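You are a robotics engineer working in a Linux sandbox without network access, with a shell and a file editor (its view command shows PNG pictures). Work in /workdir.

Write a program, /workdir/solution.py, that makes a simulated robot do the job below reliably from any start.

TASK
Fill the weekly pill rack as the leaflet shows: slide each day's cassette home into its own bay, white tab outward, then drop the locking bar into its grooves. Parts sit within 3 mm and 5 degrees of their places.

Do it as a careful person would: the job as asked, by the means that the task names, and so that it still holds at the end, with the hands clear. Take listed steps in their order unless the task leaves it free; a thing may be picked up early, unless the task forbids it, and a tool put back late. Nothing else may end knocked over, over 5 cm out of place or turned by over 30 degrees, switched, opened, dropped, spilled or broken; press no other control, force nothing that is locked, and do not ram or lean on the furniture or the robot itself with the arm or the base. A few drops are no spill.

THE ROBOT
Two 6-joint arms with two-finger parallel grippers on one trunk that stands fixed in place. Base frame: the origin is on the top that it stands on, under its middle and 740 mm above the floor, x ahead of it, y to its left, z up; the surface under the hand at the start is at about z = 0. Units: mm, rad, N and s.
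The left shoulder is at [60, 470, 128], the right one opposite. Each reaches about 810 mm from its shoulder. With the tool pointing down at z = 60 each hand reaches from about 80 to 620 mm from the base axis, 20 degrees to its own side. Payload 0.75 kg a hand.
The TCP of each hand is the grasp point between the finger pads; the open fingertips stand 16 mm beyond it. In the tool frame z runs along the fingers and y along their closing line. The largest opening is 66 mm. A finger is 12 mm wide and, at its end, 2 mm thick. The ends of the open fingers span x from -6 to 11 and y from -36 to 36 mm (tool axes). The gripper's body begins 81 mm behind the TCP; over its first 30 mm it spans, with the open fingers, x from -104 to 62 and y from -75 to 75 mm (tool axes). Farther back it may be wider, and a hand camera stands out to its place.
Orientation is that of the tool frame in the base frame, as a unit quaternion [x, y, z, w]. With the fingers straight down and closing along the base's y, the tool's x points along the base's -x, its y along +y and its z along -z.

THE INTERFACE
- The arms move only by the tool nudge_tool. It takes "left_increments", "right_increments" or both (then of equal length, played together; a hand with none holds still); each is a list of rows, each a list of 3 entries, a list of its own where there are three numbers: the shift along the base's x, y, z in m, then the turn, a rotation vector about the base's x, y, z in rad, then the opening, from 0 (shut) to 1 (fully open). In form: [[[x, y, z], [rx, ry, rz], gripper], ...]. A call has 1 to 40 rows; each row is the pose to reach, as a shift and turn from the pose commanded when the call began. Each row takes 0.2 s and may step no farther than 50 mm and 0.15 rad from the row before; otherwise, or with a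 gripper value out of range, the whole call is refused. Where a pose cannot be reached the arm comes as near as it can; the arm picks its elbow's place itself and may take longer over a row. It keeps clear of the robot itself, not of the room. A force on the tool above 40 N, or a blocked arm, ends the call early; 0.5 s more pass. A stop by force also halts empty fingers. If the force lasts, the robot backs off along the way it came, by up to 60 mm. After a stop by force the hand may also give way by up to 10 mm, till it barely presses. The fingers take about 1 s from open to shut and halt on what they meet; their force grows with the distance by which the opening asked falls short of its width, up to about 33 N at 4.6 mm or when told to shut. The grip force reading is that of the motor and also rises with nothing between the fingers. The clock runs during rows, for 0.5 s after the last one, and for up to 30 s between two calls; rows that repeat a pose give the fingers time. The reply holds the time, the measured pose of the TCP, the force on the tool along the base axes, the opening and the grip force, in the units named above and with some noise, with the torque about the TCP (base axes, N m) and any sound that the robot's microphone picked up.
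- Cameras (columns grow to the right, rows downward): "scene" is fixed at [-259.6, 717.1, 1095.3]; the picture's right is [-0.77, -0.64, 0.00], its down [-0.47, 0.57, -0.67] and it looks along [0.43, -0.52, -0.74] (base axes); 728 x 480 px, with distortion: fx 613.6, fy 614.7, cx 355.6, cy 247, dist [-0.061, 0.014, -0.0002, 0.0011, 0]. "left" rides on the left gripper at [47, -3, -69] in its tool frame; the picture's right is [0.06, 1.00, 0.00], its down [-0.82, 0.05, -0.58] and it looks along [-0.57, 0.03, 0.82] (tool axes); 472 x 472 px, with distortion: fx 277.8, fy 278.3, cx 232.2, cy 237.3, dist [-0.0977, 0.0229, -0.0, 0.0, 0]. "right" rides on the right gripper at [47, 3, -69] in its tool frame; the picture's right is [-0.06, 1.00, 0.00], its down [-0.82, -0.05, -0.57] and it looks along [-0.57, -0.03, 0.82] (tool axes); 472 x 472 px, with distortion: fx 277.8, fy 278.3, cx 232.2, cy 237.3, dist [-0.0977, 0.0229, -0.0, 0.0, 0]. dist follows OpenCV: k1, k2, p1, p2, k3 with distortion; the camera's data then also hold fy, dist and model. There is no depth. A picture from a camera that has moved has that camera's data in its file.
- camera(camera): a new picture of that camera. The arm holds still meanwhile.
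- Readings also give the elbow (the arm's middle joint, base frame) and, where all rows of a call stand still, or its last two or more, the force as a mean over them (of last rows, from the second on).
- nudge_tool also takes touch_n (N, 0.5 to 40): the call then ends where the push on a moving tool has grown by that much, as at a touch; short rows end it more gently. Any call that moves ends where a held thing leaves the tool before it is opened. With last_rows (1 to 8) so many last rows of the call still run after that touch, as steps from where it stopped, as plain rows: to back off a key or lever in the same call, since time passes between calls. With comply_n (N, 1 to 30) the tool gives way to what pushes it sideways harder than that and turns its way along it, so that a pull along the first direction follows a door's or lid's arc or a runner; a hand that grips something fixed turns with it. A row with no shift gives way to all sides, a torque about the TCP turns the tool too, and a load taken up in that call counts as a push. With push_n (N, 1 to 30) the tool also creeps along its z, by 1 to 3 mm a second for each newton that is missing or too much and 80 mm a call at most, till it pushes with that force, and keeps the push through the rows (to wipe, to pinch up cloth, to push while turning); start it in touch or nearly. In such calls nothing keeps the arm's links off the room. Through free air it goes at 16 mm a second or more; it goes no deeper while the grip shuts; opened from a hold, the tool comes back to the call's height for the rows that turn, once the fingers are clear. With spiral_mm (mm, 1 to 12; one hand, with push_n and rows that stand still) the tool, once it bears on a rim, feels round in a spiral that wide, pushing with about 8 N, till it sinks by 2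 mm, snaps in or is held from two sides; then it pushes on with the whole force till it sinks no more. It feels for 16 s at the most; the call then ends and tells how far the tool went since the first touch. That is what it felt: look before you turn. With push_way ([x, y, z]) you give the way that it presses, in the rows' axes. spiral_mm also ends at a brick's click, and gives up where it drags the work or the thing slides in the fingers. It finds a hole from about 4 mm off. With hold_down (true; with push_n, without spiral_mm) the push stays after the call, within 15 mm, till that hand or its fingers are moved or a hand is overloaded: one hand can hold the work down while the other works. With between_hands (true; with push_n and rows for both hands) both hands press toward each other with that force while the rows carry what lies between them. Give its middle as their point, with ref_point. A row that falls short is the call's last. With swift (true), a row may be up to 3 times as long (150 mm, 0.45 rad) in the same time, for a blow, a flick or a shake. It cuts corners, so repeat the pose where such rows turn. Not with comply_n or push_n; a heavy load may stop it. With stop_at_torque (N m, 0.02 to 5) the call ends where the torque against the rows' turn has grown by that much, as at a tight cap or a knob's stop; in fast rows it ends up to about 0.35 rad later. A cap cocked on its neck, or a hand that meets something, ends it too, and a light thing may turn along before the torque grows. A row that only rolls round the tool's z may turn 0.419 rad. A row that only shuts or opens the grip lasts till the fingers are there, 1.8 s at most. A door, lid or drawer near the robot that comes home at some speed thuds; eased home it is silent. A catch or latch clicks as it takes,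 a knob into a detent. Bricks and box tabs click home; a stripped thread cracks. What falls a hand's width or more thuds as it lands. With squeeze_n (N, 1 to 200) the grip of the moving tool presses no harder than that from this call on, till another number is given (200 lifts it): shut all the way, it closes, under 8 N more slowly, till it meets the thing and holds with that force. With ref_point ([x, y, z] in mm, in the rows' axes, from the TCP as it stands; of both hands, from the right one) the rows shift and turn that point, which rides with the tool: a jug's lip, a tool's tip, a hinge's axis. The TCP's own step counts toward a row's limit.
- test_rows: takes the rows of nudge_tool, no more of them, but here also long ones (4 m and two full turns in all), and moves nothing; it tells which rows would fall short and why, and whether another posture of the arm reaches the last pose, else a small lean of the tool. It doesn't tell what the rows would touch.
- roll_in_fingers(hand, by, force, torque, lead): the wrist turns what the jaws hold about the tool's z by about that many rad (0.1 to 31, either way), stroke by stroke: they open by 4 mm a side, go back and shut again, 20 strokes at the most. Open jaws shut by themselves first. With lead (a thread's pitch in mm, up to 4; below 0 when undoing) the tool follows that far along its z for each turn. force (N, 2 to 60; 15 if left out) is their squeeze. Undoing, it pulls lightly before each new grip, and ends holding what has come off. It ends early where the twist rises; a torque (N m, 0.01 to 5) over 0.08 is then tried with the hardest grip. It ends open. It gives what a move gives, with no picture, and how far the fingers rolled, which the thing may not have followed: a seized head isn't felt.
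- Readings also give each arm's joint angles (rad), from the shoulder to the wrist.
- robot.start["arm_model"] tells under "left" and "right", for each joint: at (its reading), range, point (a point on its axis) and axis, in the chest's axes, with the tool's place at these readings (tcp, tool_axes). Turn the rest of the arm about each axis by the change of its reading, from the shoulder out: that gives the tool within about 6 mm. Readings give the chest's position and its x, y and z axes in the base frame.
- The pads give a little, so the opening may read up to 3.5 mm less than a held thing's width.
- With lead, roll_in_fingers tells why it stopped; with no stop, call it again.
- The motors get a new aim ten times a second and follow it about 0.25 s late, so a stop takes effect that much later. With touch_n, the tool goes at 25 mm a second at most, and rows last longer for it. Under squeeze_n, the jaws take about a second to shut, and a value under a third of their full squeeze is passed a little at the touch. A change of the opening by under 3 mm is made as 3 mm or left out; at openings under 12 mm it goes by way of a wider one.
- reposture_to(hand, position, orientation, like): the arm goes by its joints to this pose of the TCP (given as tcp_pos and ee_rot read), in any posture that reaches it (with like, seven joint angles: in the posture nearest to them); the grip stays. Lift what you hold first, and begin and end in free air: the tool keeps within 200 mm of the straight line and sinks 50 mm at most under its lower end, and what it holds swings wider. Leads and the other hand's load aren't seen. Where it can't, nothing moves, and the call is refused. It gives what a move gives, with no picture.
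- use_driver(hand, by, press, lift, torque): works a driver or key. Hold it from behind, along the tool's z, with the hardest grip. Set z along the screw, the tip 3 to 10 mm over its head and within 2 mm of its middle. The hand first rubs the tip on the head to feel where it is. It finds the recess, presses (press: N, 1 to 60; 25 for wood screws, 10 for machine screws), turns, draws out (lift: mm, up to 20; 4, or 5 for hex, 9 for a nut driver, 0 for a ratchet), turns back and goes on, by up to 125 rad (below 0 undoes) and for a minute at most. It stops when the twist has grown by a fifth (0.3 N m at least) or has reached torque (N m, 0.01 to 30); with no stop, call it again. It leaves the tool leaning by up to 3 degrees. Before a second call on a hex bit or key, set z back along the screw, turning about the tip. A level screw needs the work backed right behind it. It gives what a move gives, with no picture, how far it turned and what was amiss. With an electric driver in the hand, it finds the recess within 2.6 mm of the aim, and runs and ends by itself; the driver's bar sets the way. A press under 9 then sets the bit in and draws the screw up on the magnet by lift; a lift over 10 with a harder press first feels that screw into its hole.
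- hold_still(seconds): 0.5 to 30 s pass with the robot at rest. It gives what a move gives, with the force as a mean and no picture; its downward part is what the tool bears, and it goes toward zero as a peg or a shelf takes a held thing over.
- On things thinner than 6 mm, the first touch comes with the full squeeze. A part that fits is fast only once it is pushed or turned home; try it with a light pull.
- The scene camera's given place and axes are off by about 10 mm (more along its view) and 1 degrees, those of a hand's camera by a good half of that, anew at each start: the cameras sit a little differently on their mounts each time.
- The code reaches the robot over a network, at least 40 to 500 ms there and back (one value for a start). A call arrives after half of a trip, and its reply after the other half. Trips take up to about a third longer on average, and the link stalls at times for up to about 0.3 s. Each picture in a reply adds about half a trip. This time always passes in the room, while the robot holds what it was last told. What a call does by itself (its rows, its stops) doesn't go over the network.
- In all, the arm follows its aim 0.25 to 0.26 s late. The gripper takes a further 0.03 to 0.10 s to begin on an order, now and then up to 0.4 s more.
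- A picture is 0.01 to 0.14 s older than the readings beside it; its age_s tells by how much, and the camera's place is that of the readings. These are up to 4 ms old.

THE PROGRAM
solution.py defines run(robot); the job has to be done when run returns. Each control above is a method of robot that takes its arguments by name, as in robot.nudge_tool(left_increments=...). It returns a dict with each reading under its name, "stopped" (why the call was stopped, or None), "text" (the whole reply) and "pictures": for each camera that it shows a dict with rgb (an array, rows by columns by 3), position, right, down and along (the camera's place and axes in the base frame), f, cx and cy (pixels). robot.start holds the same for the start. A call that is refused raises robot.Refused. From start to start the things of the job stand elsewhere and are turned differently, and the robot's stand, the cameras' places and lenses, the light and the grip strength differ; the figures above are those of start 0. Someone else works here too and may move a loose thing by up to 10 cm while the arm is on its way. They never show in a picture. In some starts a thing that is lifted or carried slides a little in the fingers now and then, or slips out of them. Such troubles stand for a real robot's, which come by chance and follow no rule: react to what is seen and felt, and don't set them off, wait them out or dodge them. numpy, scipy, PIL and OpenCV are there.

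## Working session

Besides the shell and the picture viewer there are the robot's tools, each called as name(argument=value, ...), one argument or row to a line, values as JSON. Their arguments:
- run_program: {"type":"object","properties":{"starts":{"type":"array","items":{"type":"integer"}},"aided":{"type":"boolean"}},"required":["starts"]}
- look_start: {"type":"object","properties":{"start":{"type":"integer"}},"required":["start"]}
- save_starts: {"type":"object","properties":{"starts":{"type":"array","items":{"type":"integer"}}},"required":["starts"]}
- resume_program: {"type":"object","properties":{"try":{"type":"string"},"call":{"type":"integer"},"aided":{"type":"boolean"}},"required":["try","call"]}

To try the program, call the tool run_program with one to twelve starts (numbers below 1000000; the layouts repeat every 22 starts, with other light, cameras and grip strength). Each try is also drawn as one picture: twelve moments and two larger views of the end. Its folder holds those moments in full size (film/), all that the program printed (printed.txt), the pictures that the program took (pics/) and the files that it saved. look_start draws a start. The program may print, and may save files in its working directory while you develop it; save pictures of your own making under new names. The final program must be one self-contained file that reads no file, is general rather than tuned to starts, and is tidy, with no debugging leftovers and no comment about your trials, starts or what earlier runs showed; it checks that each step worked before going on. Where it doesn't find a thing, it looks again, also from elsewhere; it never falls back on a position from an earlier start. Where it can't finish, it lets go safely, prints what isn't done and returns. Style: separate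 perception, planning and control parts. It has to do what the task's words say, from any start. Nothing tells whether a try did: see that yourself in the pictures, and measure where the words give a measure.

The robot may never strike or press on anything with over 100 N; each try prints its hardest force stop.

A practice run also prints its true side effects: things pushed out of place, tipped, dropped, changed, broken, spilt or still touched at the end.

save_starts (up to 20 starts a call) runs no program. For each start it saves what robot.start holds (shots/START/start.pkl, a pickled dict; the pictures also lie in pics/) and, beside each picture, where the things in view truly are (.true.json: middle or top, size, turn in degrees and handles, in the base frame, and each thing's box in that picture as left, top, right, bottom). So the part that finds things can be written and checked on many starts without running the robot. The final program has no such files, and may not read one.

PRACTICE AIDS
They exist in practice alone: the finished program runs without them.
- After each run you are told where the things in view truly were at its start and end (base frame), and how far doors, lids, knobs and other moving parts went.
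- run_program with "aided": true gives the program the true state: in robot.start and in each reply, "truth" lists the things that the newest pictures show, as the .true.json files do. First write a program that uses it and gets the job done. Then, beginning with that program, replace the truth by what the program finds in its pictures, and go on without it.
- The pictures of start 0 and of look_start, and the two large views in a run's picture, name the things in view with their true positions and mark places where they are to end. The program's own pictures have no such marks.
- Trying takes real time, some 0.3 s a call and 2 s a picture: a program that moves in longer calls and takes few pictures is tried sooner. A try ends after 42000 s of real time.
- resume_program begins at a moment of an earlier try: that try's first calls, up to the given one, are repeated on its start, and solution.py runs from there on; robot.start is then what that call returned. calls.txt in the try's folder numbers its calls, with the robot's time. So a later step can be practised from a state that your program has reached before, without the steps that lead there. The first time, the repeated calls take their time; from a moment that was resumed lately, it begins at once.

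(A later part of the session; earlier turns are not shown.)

```bash
cd /workdir && cat src/40_find.py src/50_map.py src/55_watch.py
```

```text
# ======================================================================================
# Perception: finding a thing whose place is not known
# ======================================================================================

WORK_AREA = box((-20, 700), (-700, 700), (-50, 400))
ON_TABLE = np.diag([30, 30, 0.1, 0.002, 0.002, 0.3]) ** 2  # what is known of a thing lying flat
ASKEW = spread(10, 0.15)  # and of one that has fallen on something
ROUGHLY = spread(6, 0.06)  # how well a search places a thing
# A cassette's body or its window also fit the other way round, the bar's rod also when it lies.
LOOKALIKES = {BAR: [rolled(BAR, roll) for roll in (1.57, -1.57)], **dict.fromkeys(
    DAYS, [flat_pose(0, y, np.pi) for y in (TAIL + NOSE, LABEL_END + NOSE - RIM)])}


def search(view, camera, image, pattern, step, trials, reach, count):
    """The best poses of a pattern in an image that is zero where it tells nothing.

    Each trial pose is varied within the pattern's plane by up to `reach` along x and y.
    """
    straight = view.lens.straighten(np.where(view.blind, 0, image).astype(np.float32))
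    template = pattern.coarse(step)
    border = np.round(np.array(reach) / step).astype(int)
    size = template.shape[::-1] + 2 * border
    from_cells = np.c_[step * X, step * Y, np.r_[(1 - size) * step / 2, 0]]
    chequer = 0.03 * (np.indices(size[::-1], np.float32).sum(0) % 2)  # keeps blanks from matching
    found = []
    for trial in trials:
        plane = inverse(camera) @ trial @ pattern.frame
        warp = view.lens.pinhole @ (plane[:3, :3] @ from_cells + np.outer(plane[:3, 3], Z))
        flat = cv2.warpPerspective(straight, warp, tuple(size),
                                   flags=cv2.INTER_LINEAR | cv2.WARP_INVERSE_MAP)
        scores = cv2.matchTemplate(flat + chequer, template, cv2.TM_CCOEFF_NORMED)
        for _ in range(count):
            _, score, _, cell = cv2.minMaxLoc(scores)
            cv2.circle(scores, cell, 10, -1, -1)
            slide = shift(*(cell - border) * step)
            found.append((score, trial @ pattern.frame @ slide @ inverse(pattern.frame)))
    best = []
    for score, where in sorted(found, key=lambda item: -item[0]):
        if score > 0.3 and len(best) < count and box_distance(where[:3, 3], WORK_AREA) < 0:
            if all(remoteness(other, where) > 25 for other in best):
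                best.append(where)
    return best


def middle_of_view(camera):
    """A spot on the table in the middle of what a hand camera sees well."""
    ahead = camera[:2, 2] / np.linalg.norm(camera[:2, 2])
    return camera[:2, 3] + 0.6 * camera[2, 3] * ahead


def rack_guesses(view, camera):
    trials = [flat_pose(*middle_of_view(camera), yaw) for yaw in np.radians(np.arange(0, 360, 4))]
    return search(view, camera, view.ink, SHAPES[RACK].pattern, 2.5, trials, (280, 280), 5)


def leaflet_guesses(view, camera):
    """The leaflet stands ahead of the robot and faces it."""
    trials = [flat_pose(0, camera[1, 3], yaw) @ shift(0, distance)
              for yaw in np.radians(np.arange(-120, -59, 4))
              for distance in np.arange(max(camera[0, 3] + 150, 400), 800, 12)]
    return search(view, camera, view.ink, SHAPES[LEAFLET].pattern, 4, trials, (400, 12), 2)


def bar_guesses(view, camera):
    coded = np.round(128 + 400 * np.where(view.blind, 0, view.warmth)).astype(np.uint8)
    coolness = np.clip((cv2.medianBlur(coded, 81) - np.float32(coded)) / 100, 0, 0.3)
    coolness *= cv2.dilate(np.uint8(view.days >= 0), square(7)) == 0
    trials = [flat_pose(*middle_of_view(camera), yaw) for yaw in np.radians(np.arange(0, 180, 2))]
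    return search(view, camera, coolness, SHAPES[BAR].pattern, 2.5, trials, (300, 300), 4)


def colour_patches(view, camera, day):
    """The patches of a day's colour in the work area: a mask, and their spots on the table."""
    spots, length = meet_plane(view.lens.rays, inverse(camera) @ shift(z=CASSETTE_TOP / 2))
    near = (spots > WORK_AREA[0, :2]).all(2) & (spots < WORK_AREA[1, :2]).all(2)
    mask = (view.days == DAYS.index(day)) & near & (view.blind == 0)
    mask = cv2.morphologyEx(mask.astype(np.uint8), cv2.MORPH_CLOSE, square(5))
    patches = []
    for contour in cv2.findContours(mask, cv2.RETR_EXTERNAL, cv2.CHAIN_APPROX_SIMPLE)[0]:
        hull = cv2.convexHull(contour)[:, 0]
        cv2.fillConvexPoly(mask, hull, 1)
        outline = spots[hull[:, 1], hull[:, 0]]
        if len(hull) > 3 and 200 < cv2.contourArea(outline) < 12000:
            patches.append((cv2.contourArea(outline), cv2.minAreaRect(outline)[0]))
    return mask, [spot for _, spot in sorted(patches, reverse=True)[:3]]


def cassette_guesses(view, camera, day):
    """From the side a cassette shows as a patch, from above as a label with a thin rim."""
    mask, spots = colour_patches(view, camera, day)
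    tint = np.clip(view.channel(day) / view.level, 0, 0.3)
    guesses = []
    for spot in spots:
        trials = [flat_pose(*spot, yaw) for yaw in np.radians(np.arange(0, 360, 6))]
        for guess in search(view, camera, mask, SHAPES[day].pattern, 2, trials[:30], (50, 50), 1):
            guesses += [guess, guess @ LOOKALIKES[day][0]]
        guesses += search(view, camera, tint, CASSETTE_LID, 2, trials, (60, 60), 1)
    return guesses


def guesses_for(name, view, camera):
    if name in DAYS:
        return cassette_guesses(view, camera, name)
    return {RACK: rack_guesses, LEAFLET: leaflet_guesses, BAR: bar_guesses}[name](view, camera)


def fallen_guesses(name, guess, camera):
    """Poses of a part that has fallen anyhow which look much like a guess on the table."""
    sight = camera[:3, 3] - guess[:3, 3]
    steep = 0.07 if name == BAR else 0.22
    rests = ((0, 0), (0, 30), (steep, 11), (-steep, 11), (2 * steep, 22), (-2 * steep, 22))
    rolls = (0, 0.5, -0.5, 1.57, -1.57) + (np.pi,) * (name != BAR)
    return [shift(*raised * sight / sight[2]) @ guess @ rolled(name, roll, tilt)
            for roll in rolls for tilt, raised in (rests[:2] if roll > 2 else rests)]


def values_at(view, image, where, corners, covers):
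    """Picture values over a flat patch of a thing; none unless a fair part of it shows."""
    points = apply(where, box_points(box(*corners), 1.5))
    pixels = view.lens.project(points)
    pixels = pixels[view.shows(pixels) & ~covered(points, covers)]
    return sample(image, pixels[None])[0] if len(pixels) > 0.3 * len(points) else np.zeros(0)


def label_at_tail(view, day, where, covers):
    """Whether a cassette's top is coloured at the tail and clear beyond; None if it is hidden."""
    label, window = (values_at(view, view.channel(day), where, ((-10, 10), ys, [CASSETTE_TOP] * 2),
                               covers)
                     for ys in ((TAIL + 1, LABEL_END - 1), (LABEL_END + 4, NOSE - 5)))
    if not (label.size and window.size):
        return None
    return bool(np.percentile(label, 65) > max(1.7 * np.percentile(window, 65), 0.1 * view.level))


def cool_on_table(view, where, covers):
    """Whether a bar's rod is cooler all along than what is on both sides of it, and no lighter."""
    lines = [((-115, 115), (y, y), (z, z)) for y, z in ((0, ROD_TOP / 2), (-24, 0), (24, 0))]
    rod, *sides = (values_at(view, view.warmth, where, line, covers) for line in lines)
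    if not all(values.size for values in (rod, *sides)):
        return False
    shade, *around = (np.median(values_at(view, view.grey, where, line, covers)) for line in lines)
    return (np.percentile(rod, 80) < min(map(np.median, sides)) - 0.02 and np.median(rod) > -0.29
            and shade < 1.05 * max(around))


def looks_like(view, name, where, covers):
    if name == BAR:
        return any(cool_on_table(view, where @ rolled(BAR, roll), covers) for roll in (0, 1.57, -1.57))
    return name not in DAYS or label_at_tail(view, name, where, covers)


def convincing(name, fit, foretold=False):
    """The rack's edges alone will do where the map has foretold them to less than a bay."""
    if name == RACK and foretold and fit.seen > 0.05 and (
            fit.matched > 0.6 + 0.2 * fit.seen or fit.matched > 0.5 and fit.likeness > 0.62):
        return True
    if SHAPES[name].printed:
        return fit.likeness > (0.85 if name == RACK else 0.6)
    return fit.matched > (0.65 if name == BAR else 0.55) and fit.seen > 0.4


# ======================================================================================
# Map
# ======================================================================================

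ENCODER_JITTER = spread(0.25, 0.001)


class Map:
    """One Kalman filter over both arms' errors and the poses of all things.

    Its state also holds the error of the newest view alone, which the encoders' coarse
    steps cause.  A thing's part of the state is a small motion in the thing's own frame.
    """

    def __init__(self, models):
        self.models, self.poses = models, {}
        sizes = {**dict.fromkeys(HANDS, 18), "view": 6, **dict.fromkeys(SHAPES, 6)}
        ends = np.cumsum(list(sizes.values()))
        self.slots = {key: slice(end - size, end) for (key, size), end in zip(sizes.items(), ends)}
        self.covariance = np.zeros((ends[-1], ends[-1]))
        self.view, self.jitter = None, np.zeros(6)
        for hand in HANDS:
            self._reset(hand, np.diag(ArmModel.ERROR_SIZES**2))

    def _reset(self, key, covariance):
        slot = self.slots[key]
        self.covariance[slot], self.covariance[:, slot] = 0, 0
        self.covariance[slot, slot] = covariance

    def put(self, name, where, uncertainty):
        """Enter a thing anew; the uncertainty is given along the base's axes."""
        self.poses[name] = where
        self._reset(name, carried(uncertainty, pose(where[:3, :3].T)))

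    def forget(self, name):
        self.poses.pop(name, None)

    def loosen(self, name, mm, rad):
        """Allow for a thing having been nudged along the table."""
        slot = self.slots[name]
        self.covariance[slot, slot] += np.diag([mm, mm, 0, 0, 0, rad]) ** 2

    def distrust(self):
        """Keep all estimates, but take them as no better than first guesses."""
        for hand in HANDS:
            self._reset(hand, np.diag(np.r_[ArmModel.ERROR_SIZES[:12] ** 2,
                                            self.covariance.diagonal()[self.slots[hand]][12:]]))
        for name, where in self.poses.items():
            self.put(name, where, ON_TABLE / 4)

    def begin_view(self, view):
        self.view, self.jitter = view, np.zeros(6)
        self._reset("view", ENCODER_JITTER)
        slot = self.slots[view.hand]
        drift = 0.01 * ArmModel.ERROR_SIZES * (np.arange(18) < 12)
        self.covariance[slot, slot] += np.diag(drift**2)

    def camera(self):
        """The best estimate of the newest view's camera pose."""
        return self.view.camera @ from_motion(self.jitter)

    def _observe_thing(self, name):
        camera, by_errors = self.view.model.camera_sensitivity(self.view.joints)
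        where = inverse(camera @ from_motion(self.jitter)) @ self.poses[name]
        slopes = np.zeros((6, len(self.covariance)))
        slopes[:, self.slots[self.view.hand]] = -by_errors
        slopes[:, self.slots["view"]] = -np.eye(6)
        slopes[:, self.slots[name]] = adjoint(where)
        return where, slopes

    def _observe_fingers(self):
        slopes = np.zeros((6, len(self.covariance)))
        slopes[:, self.slots[self.view.hand]][:, 12:] = -np.eye(6)
        return inverse(self.view.model.mount), slopes

    def expect(self, name):
        """A thing's pose in the newest view's camera frame, and the covariance of that."""
        where, slopes = self._observe_thing(name)
        return where, slopes @ self.covariance @ slopes.T

    def surprise(self, name, fit):
        """Squared Mahalanobis distance of a fit from what is expected."""
        where, uncertainty = self.expect(name)
        miss = to_motion(fit.pose @ inverse(where))
        return miss @ np.linalg.solve(uncertainty + fit.covariance(), miss)

    def supposing(self, name, where, uncertainty):
        """A copy of the map, not to be updated, in which a thing is entered anew."""
        trial = copy.copy(self)
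        trial.poses, trial.covariance = dict(self.poses), self.covariance.copy()
        trial.put(name, where, uncertainty)
        return trial

    def _advance(self, step):
        for hand, model in self.models.items():
            model.set_errors(model.errors + step[self.slots[hand]])
        self.jitter = self.jitter + step[self.slots["view"]]
        for name in self.poses:
            self.poses[name] = self.poses[name] @ from_motion(step[self.slots[name]])

    def _update(self, observe, fit):
        moved, noise = np.zeros(len(self.covariance)), fit.covariance()
        for _ in range(3):
            where, slopes = observe()
            shared = slopes @ self.covariance
            gain = np.linalg.solve(shared @ slopes.T + noise, shared).T
            total = gain @ (to_motion(fit.pose @ inverse(where)) + slopes @ moved)
            self._advance(total - moved)
            moved = total
        self.covariance -= gain @ shared
        self.covariance = (self.covariance + self.covariance.T) / 2

    def add_thing(self, name, fit):
        self._update(lambda: self._observe_thing(name), fit)

    def add_fingers(self, fit):
        self._update(self._observe_fingers, fit)


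class Watcher:
    """Keeps the map up to date with each picture, and finds what is missing from it."""

    SURPRISING = 30.0  # a fit that is this far from the map means that the thing has moved
    IN_HAND = np.diag([0.4, 0.2, 0.5, 0.004, 0.02, 0.004]) ** 2  # how a held thing slides, in tool axes

    def __init__(self, world):
        self.world = world
        self.loose = list(SHAPES)  # the things that are neither in a hand nor in the rack
        self.hints = {}  # spots where a missing thing may be
        self.doubted = set()  # things to look for anew once the hands are empty
        self.lost = set()  # parts that may have fallen
        self.bar_facing, self.bar_in = X, False
        self.load = []  # the thing in the hand that took the newest picture, as a cover

    def covers(self, name):
        to_camera = inverse(self.world.camera())
        return self.load + [(to_camera @ where, SHAPES[other].boxes)
                            for other, where in self.world.poses.items() if other != name]

    def lose(self, name):
        """Take a thing off the map, and look for it first where it was."""
        self.lost |= {name} & set(PARTS)
        if name in self.world.poses:
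            self.hints[name] = [self.world.poses.pop(name)[:2, 3]]

    def see(self, held=None, in_hand=None):
        """Take in the newest view; returns the names of the things that it showed."""
        to_camera = inverse(self.world.view.model.mount)
        self.load = [(to_camera @ in_hand, grown(SHAPES[held].boxes, 1.5))] if held else []
        known = [name for name in self.loose if name in self.world.poses]
        seen = {name for name in known if self._follow(name)}
        return seen | {name for name in self.loose
                       if name not in self.world.poses and self._find(name)}

    def _share_in_view(self, name, where):
        """How much of a thing the newest view would show, and how far away that is."""
        view, points = self.world.view, apply(where, SHAPES[name].marks)
        shown = view.shows(view.lens.project(points)) & ~covered(points, self.covers(name))
        return shown.mean(), points[shown], np.linalg.norm(points.mean(0))

    def _clear(self, name, where):
        """Whether the newest view is near and steep enough to tell a thing by."""
        share, _, distance = self._share_in_view(name, where)
        if SHAPES[name].printed:
            return share > 0.3
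        return share > 0.45 and distance < min(500, 2.2 * self.world.camera()[2, 3])

    def _fit(self, name, starts, uncertainty, reaches):
        leeway, covers = 4 * uncertainty + carried(spread(1, 0.01), starts[0]), self.covers(name)
        if name == RACK and self.bar_in:
            covers.append((starts[0] @ shift(0, GROOVE, FLOOR), grown(SHAPES[BAR].boxes, 1.5)))

        def best(starts, reaches):
            return max((fit_thing(self.world.view, name, start, leeway, reach, covers)
                        for start in starts for reach in reaches), key=lambda fit: fit.merit)

        fit = best(starts, reaches)
        if name == BAR and fit.matched > 0.3:  # most of its edges also fit when it is off lengthwise
            fit = best([fit.pose @ shift(x) for x in (0, -8, 8, -18, 18, -32, 32)], [10])
        if name in PARTS and fit.matched > 0.4:
            other = best([fit.pose @ change for change in LOOKALIKES[name]], [8])
            if other.matched > fit.matched + 0.08 and other.seen > 0.8 * fit.seen:
                fit = other
        return fit

    def _follow(self, name):
        world, view = self.world, self.world.view
        where, uncertainty = world.expect(name)
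        share, points, distance = self._share_in_view(name, where)
        if share < (0.025 if name == RACK else 0.4) or distance > 600:
            return False
        slopes = view.lens.sensitivity(points[::10], np.full((len(points[::10]), 2), 0.7))
        reach = 3 + 3 * np.sqrt(((slopes @ uncertainty) * slopes).sum(1).max())
        foretold = reach < 0.6 * BAY_PITCH * view.lens.focal[0] / distance
        if share < 0.15 and not foretold:  # a glimpse of the rack also fits one bay along
            return False
        fit = self._fit(name, [where], uncertainty, {np.clip(reach, 6, 12), np.clip(reach, 6, 28)})
        if reach > 20 and not convincing(name, fit):
            tilts = itertools.product((-0.05, 0, 0.05), repeat=2)
            fit = self._fit(name, [turn(0, a) @ turn(1, b) @ where for a, b in tilts], uncertainty, [12])
        if (convincing(name, fit, foretold)
                and not (name in DAYS and self._clear(name, where) and world.poses[name][2, 2] > 0.8
                         and label_at_tail(view, name, fit.pose, self.covers(name)) is False)
                and self._enter(name, fit)):
            return True
        if share > 0.3 and self._find(name):
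            return True
        if share > 0.8 and distance < 350 and reach < 12:
            self.doubted.add(name)
        return False

    def _find(self, name):
        view, camera, covers = self.world.view, self.world.camera(), self.covers(name)
        guesses, found = guesses_for(name, view, camera), []
        if name == BAR:
            guesses = [guess @ turn(2, np.pi * (guess[:3, 1] @ self.bar_facing < 0))
                       for guess in guesses]
        for guess in guesses:
            where, uncertainty = self.world.supposing(name, guess, ON_TABLE / 50).expect(name)
            leeway = np.linalg.inv(np.linalg.inv(uncertainty) + np.linalg.inv(carried(ROUGHLY, where)))
            fit = self._fit(name, [where], leeway / 2, (10, 20))
            if convincing(name, fit) and looks_like(view, name, fit.pose, covers):
                if self._clear(name, fit.pose):
                    found.append(fit)
                elif name not in DAYS:
                    self.hints.setdefault(name, []).append((camera @ fit.pose)[:2, 3])
        if name in self.lost and not any(fit.matched > 0.8 for fit in found):
            found += self._fallen(name, guesses)
        if found and self._enter(name, max(found, key=lambda fit: fit.merit)):
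            return True
        if name in DAYS:
            self.hints.setdefault(name, []).extend(colour_patches(view, camera, name)[1][:1])
        return False

    def _fallen(self, name, guesses):
        """Fits of a part that need not lie flat or upright."""
        camera, found = self.world.camera(), []
        for guess in guesses:
            starts = [inverse(camera) @ where for where in fallen_guesses(name, guess, camera)]
            if np.linalg.norm(starts[0][:3, 3]) < 400:
                uncertainty = carried(ASKEW / 4, starts[0])
                fit = self._fit(name, starts, uncertainty, [14])
                fit = self._fit(name, [fit.pose], uncertainty, [8])
                if self._may_be_askew(name, fit) and (
                        name != BAR or looks_like(self.world.view, name, fit.pose, self.covers(name))):
                    found.append(fit)
        return found

    def _may_be_askew(self, name, fit):
        lowest = apply(self.world.camera() @ fit.pose, SHAPES[name].skin)[:, 2].min()
        return (name in PARTS and fit.matched > 0.65 and fit.seen > 0.5 and -8 < lowest < 42
                and np.linalg.norm(fit.pose[:3, 3]) < 400)

    def _enter(self, name, fit):
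        """Add a fit to the map: of the thing where it was, else flat on the table, else askew."""
        world = self.world
        if name not in world.poses or world.surprise(name, fit) > self.SURPRISING:
            seen = world.camera() @ fit.pose
            if world.supposing(name, footprint(seen), ON_TABLE).surprise(name, fit) < self.SURPRISING:
                world.put(name, footprint(seen), ON_TABLE)
            elif self._may_be_askew(name, fit):
                world.put(name, seen, ASKEW)
            else:
                return False
        world.add_thing(name, fit)
        self.hints.pop(name, None)
        self.lost.discard(name)
        self.doubted.discard(name)
        if name == BAR:
            self.bar_facing = footprint(world.poses[BAR])[:3, 1]
        return True

    def in_hand(self, name, before):
        """The held thing's pose in the tool frame by the newest view, or None."""
        view = self.world.view
        to_camera, self.load = inverse(view.model.mount), []

        def merit(fit):
            return fit.matched - remoteness(to_camera @ before, fit.pose) / 400

        def best(starts, leeway, reach):
            leeway = carried(leeway * self.IN_HAND, to_camera @ shift(*PADS))
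            return max((fit_thing(view, name, to_camera @ start, leeway, reach, self.covers(name), plain)
                        for start in starts for plain in {True, name != BAR}), key=merit)

        fit = best([before], 1, 6)
        if fit.matched < 0.8:
            slides = itertools.product((0, 4, 8, 12, 16), (0, 0.15, -0.15, 0.35, -0.35))
            slid = best([shift(*PADS + z * Z) @ turn(1, angle) @ shift(*-PADS) @ before
                         for z, angle in slides], 40, 10)
            if merit(slid) > merit(fit) + 0.07 and slid.seen > 0.7 * fit.seen:
                fit = slid
        return view.model.mount @ fit.pose if fit.matched > 0.6 else None

    def in_bay(self, day, depths):
        """A cassette's pose in the rack's frame, looked for at these depths of its bay."""
        view, rack = self.world.view, inverse(self.world.camera()) @ self.world.poses[RACK]
        covers, found = self.covers(day), []
        for depth in depths:
            where = rack @ shift(bay_x(day), depth, FLOOR)
            play = (0.7, 4, 0.2, 0.002, 0.002, 0.015) if depth > MOUTH else (2, 4, 0.7, 0.015, 0.002, 0.04)
            fit = fit_thing(view, day, where, carried(np.diag(play) ** 2, where), 8, covers)
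            if fit.matched > 0.55 and (
                    depth > -15 or label_at_tail(view, day, fit.pose, covers) is not False):
                found.append((fit.matched * fit.seen, inverse(rack) @ fit.pose))
        return max(found, key=lambda item: item[0])[1] if found else None

    def in_grooves(self):
        """The bar's pose in the rack's frame, looked for all the way up its grooves."""
        rack = inverse(self.world.camera()) @ self.world.poses[RACK]
        guided = np.diag([1, 1.5, 3, 0.05, 0.04, 0.01]) ** 2
        places = [rack @ shift(0, GROOVE, z) for z in np.linspace(FLOOR, POST_TOP, 5)]
        fit = max((fit_thing(self.world.view, BAR, where, carried(guided, where), 10,
                             self.covers(BAR), plain_ground=False) for where in places),
                  key=lambda fit: fit.merit)
        return inverse(rack) @ fit.pose if fit.matched > 0.5 else None
```

```bash
cd /workdir && cat src/60_plan.py
```

```text
# ======================================================================================
# Planning
# ======================================================================================

ROBOT_BOXES = np.array([box((-80, 50), (-50, 50), (0, 70)), box((-200, 30), (-30, 30), (70, 700))])
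ARM_FOOT = (70, 82, 170, 200), (126, 52, 52, 0)  # heights and radii that the robot keeps a hand out of
HAND_POINTS = np.concatenate([box_points(box((-104, 62), (-75, 75), (-140, -81)), 25),
                              box_points(box((28, 78), (-24, 24), (-100, -56)), 17),
                              box_points(box((-50, 50), (-45, 45), (-260, -140)), 35)])
CARRY_HEIGHT, TRAVEL_HEIGHT = 42.0, 64.0  # of a load's underside, and of empty fingertips
HOVER, STROKE_HOVER = 54.0, 40.0  # above a grasp and a push, for the last look
OPEN_X = 250.0  # halfway between the robot and the leaflet
LANE = box((-150, 150), (-205, MOUTH), (0, 50))  # in the rack's frame, to be kept free
FIXTURES = ("robot", "arm foot", LEAFLET)
LEEWAYS = (0, 3, 5.5, 8)  # by how much a tight grasp may cut into the room that is asked for
ENTRY_YAW, SLID_IN = 0.17, 32.0  # how a cassette enters its bay, and how far in it is let go
BAR_LEAN, SEATED = 0.28, POST_TOP - FLOOR


@functools.lru_cache(64)
def hand_points(opening):
    """Points on the gripper, in the tool frame; the first 24 are on the fingers' ends."""
    fingers = [(x, side * (opening / 2 + y), FINGERTIP[2] - h)
               for h in (0, 6, 13, 21, 30, 40, 52, 66, 82) for side in (-1, 1)
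               for x in np.linspace(-1 - 0.37 * h, 10 + 0.25 * h, 4)
               for y in np.linspace(0, 2 + 0.47 * h, 3)]
    return np.r_[fingers, HAND_POINTS]


def swing(model, start, end, parts):
    """Poses on the way from one tool pose to another, going round the shoulder."""
    first, last = model.joints(start), model.joints(end)
    foot = apply(model.base, model.built.shoulder)[:2]
    tools = np.array([model.tool(first + part * (last - first)) for part in parts])
    radii = np.interp(parts, (0, 1), [np.linalg.norm(p[:2, 3] - foot) for p in (start, end)])
    outward = tools[:, :2, 3] - foot
    tools[:, :2, 3] = foot + outward * (radii / np.linalg.norm(outward, axis=1))[:, None]
    tools[:, 2, 3] = np.interp(parts, (0, 1), (start[2, 3], end[2, 3]))
    return list(tools)


def width_of(name):
    return 2 * (SIGN_HALF if name == BAR else CASSETTE_HALF)


@dataclass
class Grasp:
    tool: np.ndarray  # in the thing's frame, as the fingers close
    held: np.ndarray  # the same once the pads have squared the thing up
    laid: np.ndarray  # the thing's pose over its place as it is let go
    width: float
    fits: bool  # whether the thing can be put into the rack with it
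    cost: float


def upright_grasps(name):
    spots = [(0, 0, SIGN_LOW - 2)] if name == BAR else [
        (0, -19, 5), (0, 2, 5), (0, 24, 5), (0, 40, 5), (0, -34, 11)]
    for (k, spot), about, pitch, roll in itertools.product(
            enumerate(spots), (0, 1), (0, 0.2, -0.2, 0.45, -0.45),
            (0, 0.14, -0.14, 0.26, -0.26, 0.38, -0.38)):
        held = tool_pose(spot, np.pi / 2 + about * np.pi, pitch)
        leaning = shift(0, 0, 14 * abs(roll)) @ shift(*spot) @ turn(1, roll) @ pose(held[:3, :3])
        yield Grasp(leaning @ shift(*-FINGERTIP), held @ shift(*-FINGERTIP), np.eye(4), width_of(name),
                    k == 0 and not about and not roll and abs(pitch) < 0.3,
                    2 * abs(pitch) + 8 * abs(roll) + 0.1 * about + 0.05 * k**3)


def righting_grasps(name):
    """Grasps of a part that has fallen over; it is let go past the point where it tips back."""
    if name == BAR:
        ways = [(turn(0, side * tilt), (0, 0, SIGN_LOW + 4), np.eye(4), -side * (tilt - 0.8),
                 width_of(BAR)) for side in (-1, 1) for tilt in (0.95, 1.05)]
    else:
        ways = [(np.eye(4), (0, y, 11), rolled(name, -roll), roll - np.sign(roll) * 0.85, width)
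                for roll, width in ((1.57, CASSETTE_TOP), (-1.57, CASSETTE_TOP), (np.pi, width_of(name)))
                for y in (2, -19, 24)]
    for (tilt, spot, frame, roll, width), about in itertools.product(ways, (0, 1)):
        tool = (frame @ shift(*spot) @ tilt @ tool_pose((0, 0, 0), np.pi / 2 + about * np.pi)
                @ shift(*-FINGERTIP))
        laid = rolled(name, roll)
        laid = shift(z=-apply(laid, SHAPES[name].skin)[:, 2].min()) @ laid
        yield Grasp(tool, tool, laid, width, False, 2.0)


@functools.cache
def grasps_of(name):
    """The ways to take a thing, the plainest first."""
    return sorted([*upright_grasps(name), *righting_grasps(name)], key=lambda grasp: grasp.cost)


def lead_side(day):
    """The side of the nose's corner that enters first; the tail swings to the same side."""
    return (1, -1, 1, -1, 1, 1, -1)[DAYS.index(day)]


def at_bay(day, depth, aside=0.0, height=0.0, yaw=0.0, dip=0.02):
    """A cassette's pose in the rack's frame, by the middle of its nose's lower edge."""
    side = lead_side(day)
    return (shift(bay_x(day) + side * aside, MOUTH + depth, FLOOR + height)
            @ turn(2, side * yaw) @ turn(0, -dip) @ shift(0, -NOSE))


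def at_grooves(sunk, across=0.3, lean=0.0, along=0.0):
    """The bar's pose in the rack's frame; it leans about the grooves' upper front edge."""
    return (shift(along, GROOVE - GROOVE_HALF + across, POST_TOP) @ turn(0, lean)
            @ shift(0, ROD_HALF, -sunk))


def fitting_poses(name):
    """The poses in the rack's frame through which a held thing is put in."""
    if name == BAR:
        return [at_grooves(-20, 9, BAR_LEAN), at_grooves(3, -2, BAR_LEAN), at_grooves(SEATED)]
    return [at_bay(name, -12, -1, 40, ENTRY_YAW), at_bay(name, -12, -1, 1, ENTRY_YAW),
            at_bay(name, -6, -2, 0, ENTRY_YAW), at_bay(name, 6, 2, 0, ENTRY_YAW),
            at_bay(name, SLID_IN)]


class Stroke:
    """A push with shut fingers along the y of a frame on a thing.

    Places along it are those of the fingers' leading edge.  The hand leans away from what
    it pushes; `backward` has it push with the side that bears the camera.
    """

    def __init__(self, frame, lean, backward):
        heading, edge, taper = (-np.pi / 2, 9, 0.25) if backward else (np.pi / 2, -1, 0.37)
        self.frame = frame
        self.tool = (tool_pose((0, 0, 0), heading, -lean if backward else lean)
                     @ shift(-edge, 0, -FINGERTIP[2]))
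        self.heel = 10 * np.sin(lean)  # how much lower the trailing edge is
        self.recess = np.tan(lean - np.arctan(taper))  # of the leading face, per mm of height
        self.start = self.end = self.height = 0.0

    def under_cover(self):
        """How far the edge is past the cover's rim when the leading face meets that."""
        return min(self.recess * (z - self.height) for z in (CEILING, RACK_TOP))

    def at(self, y, raised=0.0):
        return self.frame @ shift(0, y, self.height + raised) @ self.tool


def tail_strokes(day, depth):
    """Ways to push a cassette along its bay by its tail face, with the depth that each reaches."""
    for way in ((0.6, False), (0.5, False), (0.55, True), (0.35, False), (0.25, True),
                (0.15, False), (0.05, True), (0, False)):
        stroke = Stroke(shift(0.97 * bay_x(day)), *way)
        stroke.height = FLOOR + stroke.heel + TAB_TOP + 4
        reached = min(HOME, MOUTH + stroke.under_cover() - TAIL)
        stroke.start, stroke.end = depth + TAB_END - 6, reached + TAIL + 1
        yield stroke, reached


def cassette_strokes(day, depth):
    """Ways to push a cassette home: by its tail face, or by its tab for the last bit."""
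    yield from (stroke for stroke, reached in tail_strokes(day, depth) if reached > depth + 5)
    for way in ((0.22, False), (0.1, True), (0.2, True)) if depth > HOME - 14 else ():
        stroke = Stroke(shift(0.97 * bay_x(day)), *way)
        stroke.height = FLOOR + stroke.heel + 1.3
        stroke.start, stroke.end = depth + TAB_END - 6, HOME + TAB_END + 1
        yield stroke


def contacts_of(name):
    """Frames on a thing's sides, with y pointing in, at which it can be shoved."""
    if name == RACK:
        front, back, half, xs, ys = MOUTH, RACK_BACK, COVER_HALF, (-96, -50, 0, 50, 96), (-15, 15, 50)
    else:
        front, back, half, xs, ys = TAIL, NOSE, CASSETTE_HALF, (0,), (-32, 4, 40)
    return ([flat_pose(x, y, yaw) for x in xs for y, yaw in ((front, 0), (back, np.pi))]
            + [flat_pose(side * half, y, side * np.pi / 2) for y in ys for side in (-1, 1)]
            + [flat_pose(side * GROOVE_END, POST_BACK, np.pi) for side in (-1, 1) if name == RACK])


def shove_strokes(name, contact, length):
    for way in ((0.3, False), (0.2, True), (0.1, False), (0, True), (-0.15, False), (-0.25, True)):
        stroke = Stroke(contact, *way)
        stroke.height = RACK_TOP - 9 if name == RACK else CASSETTE_TOP / 2
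        touch = min(stroke.recess * 10, 0)
        stroke.start, stroke.end = touch - 11, touch + length
        yield stroke


def shoved(name, contact, length):
    """Where a shove leaves a thing, in its own frame, if the fingers don't slide on it."""
    radius, where = 110 if name == RACK else 45, np.eye(4)
    step = contact[:3, 1] * length / 5
    for _ in range(5):
        across = np.cross(Z, where[:3, :3] @ contact[:3, 3])
        spin = across @ step / (radius**2 + across @ across)
        where = shift(*step - spin * across) @ where @ turn(2, spin)
    return where


def bay_viewpoints(x):
    """Tool poses in the rack's frame that show the mouths of the bays about an x."""
    for y, pitch, aside in itertools.product((-90, -70), (0.25, 0.05, -0.15), (0, 0.4, -0.4)):
        yield tool_pose((x + 20 * aside, y, 58), np.pi / 2 + aside, pitch) @ shift(*-FINGERTIP)


class Planner:
    """Chooses hands, grasps, places and ways.  `spare` scales the margins that are asked for."""

    def __init__(self, models, poses):
        self.models, self.poses = models, poses
        self.feet = np.array([model.built.shoulder[:2] for model in models.values()])

    def supposing(self, name, where, without=()):
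        poses = {other: self.poses[other] for other in self.poses if other not in without}
        return Planner(self.models, {**poses, name: where})

    # ---- reach and room ----

    def reaches(self, hand, tool, spare=1.0):
        model = self.models[hand]
        joints, limits = model.joints(tool), model.built.limits
        straightness = joints[2] + model.errors[2] - model.built.kink
        return (joints[4] > 0.3 and straightness > 0.15 + 0.2 * spare
                and (np.abs(joints - limits.mean(1)) < np.ptp(limits, axis=1) / 2 - 0.06 * spare).all())

    def gaps(self, points, ignore=()):
        """The distance of points from each thing, up to 60 mm."""
        radii = np.linalg.norm(points[:, :2] - self.feet[:, None], axis=2)
        gaps = {"robot": box_distance(points[:, None], ROBOT_BOXES).min(),
                "arm foot": (radii - np.interp(points[:, 2], *ARM_FOOT)).min()}
        for name, where in self.poses.items():
            if name not in ignore:
                local, shape = apply(inverse(where), points), SHAPES[name]
                near = local[box_distance(local, shape.bounds) < 60]
                gaps[name] = box_distance(near[:, None], shape.boxes).min() if len(near) else 60.0
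        return gaps

    def clearance(self, points, ignore=()):
        return min(self.gaps(points, ignore).values())

    def passes(self, hand, tools, points, spare=0.7, ignore=()):
        return all(self.reaches(hand, tool, spare) for tool in tools) and all(
            self.clearance(apply(tool, points), ignore) > 2 + 2 * spare**3 for tool in tools)

    # ---- ways ----

    def _raised(self, hand, tool, points, height, aside):
        """The tool lifted to a height, taken aside into the open, and drawn in till it reaches."""
        tool = shift(np.clip(OPEN_X - tool[0, 3], -aside, aside), 0,
                     max(0, height - apply(tool, points)[:, 2].min())) @ tool
        inward = self.models[hand].built.shoulder[:2] - tool[:2, 3]
        steps = (shift(*k * inward / np.linalg.norm(inward)) @ tool for k in range(0, 160, 8))
        return next((step for step in steps if self.reaches(hand, step, 0.1)), tool)

    def _way(self, hand, vias):
        return [tool for a, b in zip(vias, vias[1:]) for tool in swing(
            self.models[hand], a, b, np.linspace(0, 1, 2 + int(remoteness(a, b) / 12)))]

    def _detours(self, hand, start, end, load):
        """Poses to pass through so that a load is mostly over the bare table, the best first."""
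        def cost(middle):
            way = self._way(hand, [start, *middle, end])
            below = np.array([apply(tool, load) for tool in way]) * (1, 1, 0) + 3 * Z
            over = sum((box_distance(apply(inverse(where), below), SHAPES[name].bounds) < 10).mean(1)
                       for name, where in self.poses.items())
            return np.sum(1 + 25 * over)

        halfway = swing(self.models[hand], start, end, [0.5])[0]
        vias = [shift(x, y) @ halfway for x, y in itertools.product(range(-200, 201, 50), repeat=2)]
        return sorted([()] + [(via,) for via in vias if self.reaches(hand, via)], key=cost)[:6]

    def route(self, hand, start, end, points, load=None):
        """Tool poses to swing through: up, across clear of everything, and down."""
        ends = [self.gaps(apply(tool, points)) for tool in (start, end)]
        tries = []
        if load is not None:
            tries += itertools.product([18], self._detours(hand, start, end, load[::7]), [0],
                                       (CARRY_HEIGHT, 52, TRAVEL_HEIGHT))
        tries += itertools.product((18, 8), [()], (0, 70, 140), (TRAVEL_HEIGHT, 90, 140, 200, 280))
        for margin, middle, aside, height in tries:
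            stops = [(start, 0), (start, aside), *((via, 0) for via in middle), (end, aside), (end, 0)]
            vias = [self._raised(hand, tool, points, height, by) for tool, by in stops]
            needed = {name: min(margin, ends[0][name] - 2, ends[1][name] - 2)
                      if name in FIXTURES else margin for name in ends[0]}
            if all(self.reaches(hand, via, 0) for via in vias[2:-2]) and all(
                    gap > needed[name] for tool in self._way(hand, vias)
                    for name, gap in self.gaps(apply(tool, points)).items()):
                return vias + [end]
        raise Trouble(f"no free way for the {hand} hand")

    # ---- looking ----

    def viewpoints(self, hand, spot, distance):
        """Tool poses from which the camera sees a spot between the fingers, the plainest first."""
        model = self.models[hand]
        bearing = np.arctan2(*(spot - model.built.shoulder)[1::-1])
        in_tool = apply(model.mount, distance * np.array([0, -0.05, 1]))
        ways = itertools.product((0, 0.4, -0.4, 0.8, -0.8, 1.3, -1.3), (-0.25, 0, 0.25, 0.5, -0.45))
        for aside, pitch in sorted(ways, key=lambda way: abs(way[0]) + 1.5 * abs(way[1] + 0.1)):
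            tool = tool_pose(spot, bearing + aside, pitch) @ shift(*-in_tool)
            placed = apply(tool, hand_points(FULL_OPENING))
            if (self.reaches(hand, tool) and placed[:, 2].min() > HOVER
                    and self.clearance(placed) > 15 and self._keeps_off_leaflet(placed)):
                yield tool

    def _keeps_off_leaflet(self, points):
        """Until the leaflet is found, the hands stay near the robot or above its height."""
        unknown = box((440, 2000), (-2000, 2000), (0, LEAFLET_TOP + 20))
        return LEAFLET in self.poses or box_distance(points, unknown).min() > 0

    def rack_viewpoints(self, hands, x, spare=0.7):
        tools = (self.poses[RACK] @ tool for tool in bay_viewpoints(x))
        return ((hand, tool) for tool in tools for hand in hands
                if self.passes(hand, [tool], hand_points(FULL_OPENING), spare))

    # ---- grasps and places ----

    def opening_for(self, hand, name, tool, spare=1.0, leeway=0):
        """The opening with which a hand can come down on a grasp, or None.

        With leeway, the fingers' sloping backs may ease loose neighbours aside, and it is
        left to the robot to say how near to an arm's foot it will go.
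        """
        above, needed = shift(z=HOVER) @ tool, 2 + 2 * spare
        lowest = apply(tool, hand_points(width_of(name) + 9))[:, 2].min()
        if not (tool[2, 2] < -0.6 and lowest > -1
                and self.reaches(hand, tool, spare) and self.reaches(hand, above, 0.7 * spare)):
            return None
        ignore = [name, RACK] if lowest > RACK_TOP - 1.5 else [name]
        gives = {"robot": 0, LEAFLET: 0, "arm foot": 3}
        for cut, extra in [(0, 20), (0, 14), (0, 9)] + [(leeway, 9)] * bool(leeway):
            opening = min(width_of(name) + extra, FULL_OPENING)
            points = hand_points(opening)
            if all(gap > needed - cut * gives.get(other, 1) for p in (tool, above)
                   for other, gap in self.gaps(apply(p, points), ignore).items()) and (
                    self.clearance(apply(tool, points[:24]), ignore) > needed):
                return opening
        return None

    def picks(self, name, where, ways=None, spare=1.0, leeway=0):
        """The hands and grasps that can take a thing at a pose."""
        for hand, grasp in ways or ((h, g) for g in grasps_of(name) for h in HANDS):
            if self.opening_for(hand, name, where @ grasp.tool, spare, leeway):
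                yield hand, grasp

    def lane_gaps(self, name, grasp):
        """The room that each thing leaves for putting one in with a grasp."""
        points = np.r_[apply(grasp.held, hand_points(width_of(name) + 12)), SHAPES[name].skin]
        return self.gaps(np.concatenate([apply(self.poses[RACK] @ where, points)
                                         for where in fitting_poses(name)]), [name, RACK])

    def fitting_ways(self, name, spare=1.0):
        """The hands and grasps that can put a thing in, once loose parts are out of the way."""
        for grasp in (grasp for grasp in grasps_of(name) if grasp.fits):
            tools = [self.poses[RACK] @ where @ grasp.held for where in fitting_poses(name)]
            hands = [hand for hand in HANDS if all(self.reaches(hand, tool, spare) for tool in tools)]
            if hands and min(map(self.lane_gaps(name, grasp).get, FIXTURES)) > 6 * spare**2:
                yield from ((hand, grasp) for hand in hands)

    def free_places(self, name, near, off_lane=True):
        """Poses on the table with room around them, nearest first."""
        spots = np.stack(np.meshgrid(np.arange(120, 521, 20), np.arange(-440, 441, 20)), -1)
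        spots = np.c_[spots.reshape(-1, 2), np.full(spots.size // 2, 11)]
        spots = spots[np.linalg.norm(spots[:, :2] - self.feet[:, None], axis=2).min(0) > 200]
        spine = np.linspace(-1, 1, 9)[:, None] * (BAR_HALF * X if name == BAR else NOSE * Y)
        obstacles = [(where, SHAPES[other].boxes) for other, where in self.poses.items()
                     if other != name] + [(np.eye(4), ROBOT_BOXES)]
        if off_lane:
            obstacles.append((self.poses[RACK], grown([LANE], -15)))
        places = []
        for yaw in yaw_of(self.poses[RACK]) + np.radians(np.arange(-150, 181, 30)):
            points = spots[:, None] + apply(turn(2, yaw), spine)
            room = np.min([box_distance(apply(inverse(where), points)[:, :, None], boxes).min((1, 2))
                           for where, boxes in obstacles], axis=0)
            turned = np.arccos(np.cos(yaw - yaw_of(near)))
            costs = np.linalg.norm(spots - near[:3, 3], axis=1) + 30 * turned
            costs += 8 * np.maximum(60 - room, 0)
            places += [(cost, *spot[:2], yaw) for cost, spot in zip(costs[room > 32], spots[room > 32])]
        return (flat_pose(*place[1:]) for place in sorted(places))

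    def relocation(self, name, picks, in_the_way):
        """One of the picks, and a free place from which the thing can then be put in.

        A thing that is in the way only has to leave the rack's lane.
        """
        where, onward = self.poses[name], list(self.fitting_ways(name))
        plain = [way for way in onward if way[1] is onward[0][1]]
        for ways, dearer in [(plain, 0.5), (onward, 9)] + [([], 9)] * in_the_way if picks else ():
            for place in self.free_places(name, where, off_lane=in_the_way):
                if not ways or any(self.picks(name, place, ways, spare=1.6)):
                    for hand, grasp in picks:
                        if grasp.cost < picks[0][1].cost + dearer and self.opening_for(
                                hand, name, place @ grasp.laid @ grasp.held, spare=1.2):
                            return hand, grasp, place @ grasp.laid
        return None

    def resting_place(self, hand, name, grasp, in_hand, points, near):
        """Where a hand can lay down what it holds: where it came from, if that is free."""
        for place in itertools.chain([footprint(near)], self.free_places(name, near)):
            tools = [shift(z=z) @ place @ grasp.laid @ inverse(in_hand) for z in (0, HOVER)]
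            if self.passes(hand, tools, points, 0.3):
                return place @ grasp.laid
        raise Trouble(f"no place for the {name}")

    def way_out(self, points):
        """The shift that draws points out from under the rack's cover; none if they aren't there."""
        rack = self.poses[RACK]
        inside = apply(inverse(rack), points)
        under = box_distance(inside, box((-COVER_HALF, COVER_HALF), (MOUTH, RACK_BACK), (0, CEILING - 4)))
        return shift(*rack[:3, 1] * np.min(MOUTH - 5 - inside[under < 0, 1], initial=0))

    # ---- pushes ----

    def stroke(self, hands, name, strokes, spare=0.7):
        """The first of some strokes on a thing that one of the hands can make, or None."""
        where = footprint(self.poses[name])
        for stroke, hand in itertools.product(strokes, hands):
            above = [where @ stroke.at(y, STROKE_HOVER) for y in (stroke.start, stroke.end - 10)]
            low = [where @ stroke.at(y) for y in np.linspace(stroke.start, stroke.end, 4)]
            if (self.passes(hand, above, hand_points(FULL_OPENING), spare, [name])
                    and self.passes(hand, low, hand_points(0), spare, [name])):
                return hand, stroke
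        return None

    def _pushable(self, day, spare):
        for stroke, reached in tail_strokes(day, MOUTH + SLID_IN - NOSE):
            if self.stroke(HANDS, RACK, [stroke], spare):
                return bool(self.stroke(HANDS, RACK, cassette_strokes(day, min(reached, HOME - 2)),
                                        spare))
        return False

    def workable(self, names, rack=None, spare=1.0):
        """Whether the hands can put these things in, were the rack at a pose and the table clear."""
        bare = self.supposing(RACK, self.poses[RACK] if rack is None else rack, without=PARTS)
        return all(any(bare.fitting_ways(name, spare)) for name in names) and all(
            bare._pushable(name, 0.9 * spare) and any(bare.rack_viewpoints(HANDS, bay_x(name), spare))
            for name in names if name in DAYS)

    def rack_place(self, names):
        """The nearest pose of the rack at which there is ample room to put these things in."""
        moves = itertools.product(range(-160, 161, 20), range(-160, 161, 20), np.arange(-6, 7) * 0.15)
        for move in sorted(moves, key=lambda move: np.hypot(*move[:2]) + 110 * abs(move[2])):
            rack = self.poses[RACK] @ flat_pose(*move)
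            if (self.clearance(apply(rack, SHAPES[RACK].skin[::5]), (*PARTS, RACK)) > 15
                    and self.workable(names, rack, spare=1.5)):
                return rack
        raise Trouble("the bays are out of reach")

    def shoves(self, hands, name, ignore=()):
        """The shoves that can be given to a thing: hand, stroke, and the move that it makes."""
        where, skin = footprint(self.poses[name]), SHAPES[name].skin[::3]
        before = self.gaps(apply(where, skin), [name, *ignore])
        for contact in contacts_of(name):
            for length in (10, 20, 32, 46, 62, 80, 105):
                move = shoved(name, contact, length)
                after = self.gaps(apply(where @ move, skin), [name, *ignore])
                way = self.stroke(hands, name, shove_strokes(name, contact, length))
                if not way or any(after[other] < min(8, before[other] - 2) for other in after):
                    break
                yield (*way, move)

    def shove_toward(self, hands, target):
        """The shove that, with one more, brings the rack nearest to a pose; None if none helps."""
        goal = inverse(self.poses[RACK]) @ target

        def miss(moves):
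            return np.linalg.norm((moves - goal)[..., :2, [0, 3]] * (110, 1), axis=(-2, -1))

        for ignore in ((), PARTS):
            shoves = list(self.shoves(hands, RACK, ignore))
            moves = np.array([np.eye(4)] + [shove[2] for shove in shoves])
            misses = miss(moves[:, None] @ moves).min(1) + 0.3 * miss(moves)
            if misses.min() < 0.7 * misses[0]:
                return shoves[misses.argmin() - 1]
        return None

    def freeing_shove(self, hands, day):
        """A shove after which a cassette can be taken, else the longest; None if there is none."""
        shoves = sorted(self.shoves(hands, day), key=lambda shove: remoteness(np.eye(4), shove[2]))
        for shove in shoves:
            if any(self.picks(day, self.poses[day] @ shove[2], spare=2.0)):
                return shove
        return shoves[-1] if shoves else None
```

```bash
cd /workdir && cat src/70_control.py
```

```text
# ======================================================================================
# Control
# ======================================================================================

ROW_LIMITS = np.array([49.0, 0.148])  # the longest step and turn that a row is given
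REST_ROWS = 2
MOST_BIAS = 0.025


def eased(count):
    """Parts of a way for `count` rows, slow at both ends."""
    parts = np.arange(1, count + 1) / count
    return (parts + (1 - np.cos(np.pi * parts)) / 2) / 2


class Lead:
    """By how much each joint's aim has to lead it: its sag, a play toward where it goes, a bias.

    The last two are learnt, by a small Kalman filter for each joint, from where it comes to rest.
    """

    # Sag of each joint per mm of lever of the upper arm, the forearm and the hand.
    SOFTNESS = 1e-5 * np.array([[0, 0, 0], [6, 2.9, 1.6], [0, 3.2, 1.8], [0, 0, 4], [0, 0, 2],
                                [0, 0, 0]])
    PLAY = np.array([0.005, 0.0105, 0.0074, 0.0014, 0.001, 0.0038])
    SCATTER = np.array([0.0012, 0.0018, 0.0025, 0.003, 0.003, 0.0025])

    def __init__(self, built):
        self.built = built
        self.bias, self.play = np.zeros(6), self.PLAY.copy()
        self.covariance = np.array([np.diag([0.004, 0.15 * play]) ** 2 for play in self.PLAY])

    def aim(self, joints, sense):
        """The pose to command so that the joints come to rest here, arriving in this sense."""
        tool, points, axes = self.built.chain(joints)
        links = np.diff([*points[1:4], tool[:3, 3]], axis=0)
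        sag = (self.SOFTNESS * (axes @ np.cross(links, Z).T)).sum(1)
        return self.built.forward(joints + sag + sense * self.play + self.bias)

    def doubt(self, bias, play=0.0):
        self.covariance += np.diag([bias, play]) ** 2

    def forget_place(self, travel):
        """Friction differs from posture to posture, so less of the bias holds after a long move."""
        self.doubt(0.0012 + 0.01 * travel, 0.0001 + 0.001 * travel)

    def learn(self, sense, shortfall):
        slopes = np.c_[np.ones(6), sense]
        shared = np.einsum("jab,jb->ja", self.covariance, slopes)
        gain = shared / ((shared * slopes).sum(1) + self.SCATTER**2)[:, None]
        self.bias = np.clip(self.bias + gain[:, 0] * shortfall, -MOST_BIAS, MOST_BIAS)
        self.play = np.clip(self.play + gain[:, 1] * shortfall, 0.5 * self.PLAY, 1.6 * self.PLAY)
        self.covariance -= gain[:, :, None] * shared[:, None]


class Arm:
    """Brings a hand to true poses, although its joints stick and sag."""

    ENCODER_STEP = 0.0015

    def __init__(self, robot, hand, model):
        self.robot, self.hand, self.model = robot, hand, model
        self._read(robot.start)
        self.lead, self.sense = Lead(model.built), np.zeros(6)
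        self.aim = self.lead.aim(self.joints, self.sense)
        self.opening = FULL_OPENING
        self.held_back = False  # whether something kept the last move far from its end
        self.held = self.grasp = self.in_hand = self.taken_from = None

    def _read(self, reply):
        self.joints = six_joints(reply[f"{self.hand}_joint angles"])
        self.width = reply[f"{self.hand}_grip_width"]

    @property
    def tool(self):
        return self.model.tool(self.joints)

    def _send(self, aims, **options):
        """Play tool poses as rows; False if the call ended early."""
        poses = [self.aim]
        for target in aims:
            count = int(np.ceil(max(*separation(poses[-1], target) / ROW_LIMITS, 1)))
            poses += [blend(poses[-1], target, k / count) for k in range(1, count + 1)]
        for first in range(1, len(poses), 40):
            rows = [[((p[:3, 3] - self.aim[:3, 3]) / 1000).tolist(),
                     to_motion(p @ inverse(self.aim))[3:].tolist(), self.opening / FULL_OPENING]
                    for p in poses[first:first + 40]]
            reply = self.robot.nudge_tool(**{f"{self.hand}_increments": rows}, **options)
            self._read(reply)
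            if reply["stopped"] or "out of reach" in reply["text"]:
                self.sense = np.zeros(6)
                self.aim = self.lead.aim(self.joints, self.sense)
                self.lead.doubt(0.01)
                return False
            self.aim = poses[first + len(rows) - 1]
        return True

    def follow(self, path, learn=True, slack=9.0, **options):
        """Go through tool poses, one for each row, and come to rest within `slack` of the last."""
        start, aims = self.joints, []
        reached = start.copy()
        for tool in path:
            wanted = self.model.joints(tool)
            moves = np.abs(wanted - reached) > 0.8 * self.ENCODER_STEP
            self.sense = np.where(moves, np.sign(wanted - reached), self.sense)
            reached = np.where(moves, wanted, reached)
            aims.append(self.lead.aim(reached, self.sense))
        done = self._send(aims + aims[-1:] * REST_ROWS, **options)
        self.held_back = np.linalg.norm((self.tool - self.model.tool(reached))[:3, 3]) > slack
        self.lead.forget_place(np.linalg.norm(reached - start))
        if done and learn and not self.held_back:
            self.lead.learn(self.sense, reached - self.joints)
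        return done

    def straight(self, *targets, step=12.0, **options):
        """Go along straight lines, by about `step` mm a row."""
        path, start = [], self.tool
        for target in targets:
            count = int(np.ceil(max(*separation(start, target) / (step, step / 250), 2)))
            path += [blend(start, target, part) for part in eased(count)]
            start = target
        return self.follow(path, **options)

    def swing_through(self, vias):
        path, start = [], self.tool
        for via in vias:
            length, angle = separation(start, via)
            if length > 0.5 or angle > 0.005:
                turned = np.abs(self.model.joints(via) - self.model.joints(start)).max()
                count = int(np.ceil(max(length / 28, angle / 0.1, turned / 0.1, 2)))
                path += swing(self.model, start, via, eased(count))
                start = via
        return not path or self.follow(path, slack=24)

    def settle(self, target, point, tolerance, tries=5):
        """Correct until a point of the tool is where the target pose has it."""
        for _ in range(tries):
            miss = np.linalg.norm(apply(self.tool, point) - apply(target, point), axis=-1).max()
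            if miss < tolerance or not self.straight(target) or self.held_back:
                return

    def grip(self, opening, **options):
        self.opening = opening
        return self._send([self.aim] * 3, **options)
```

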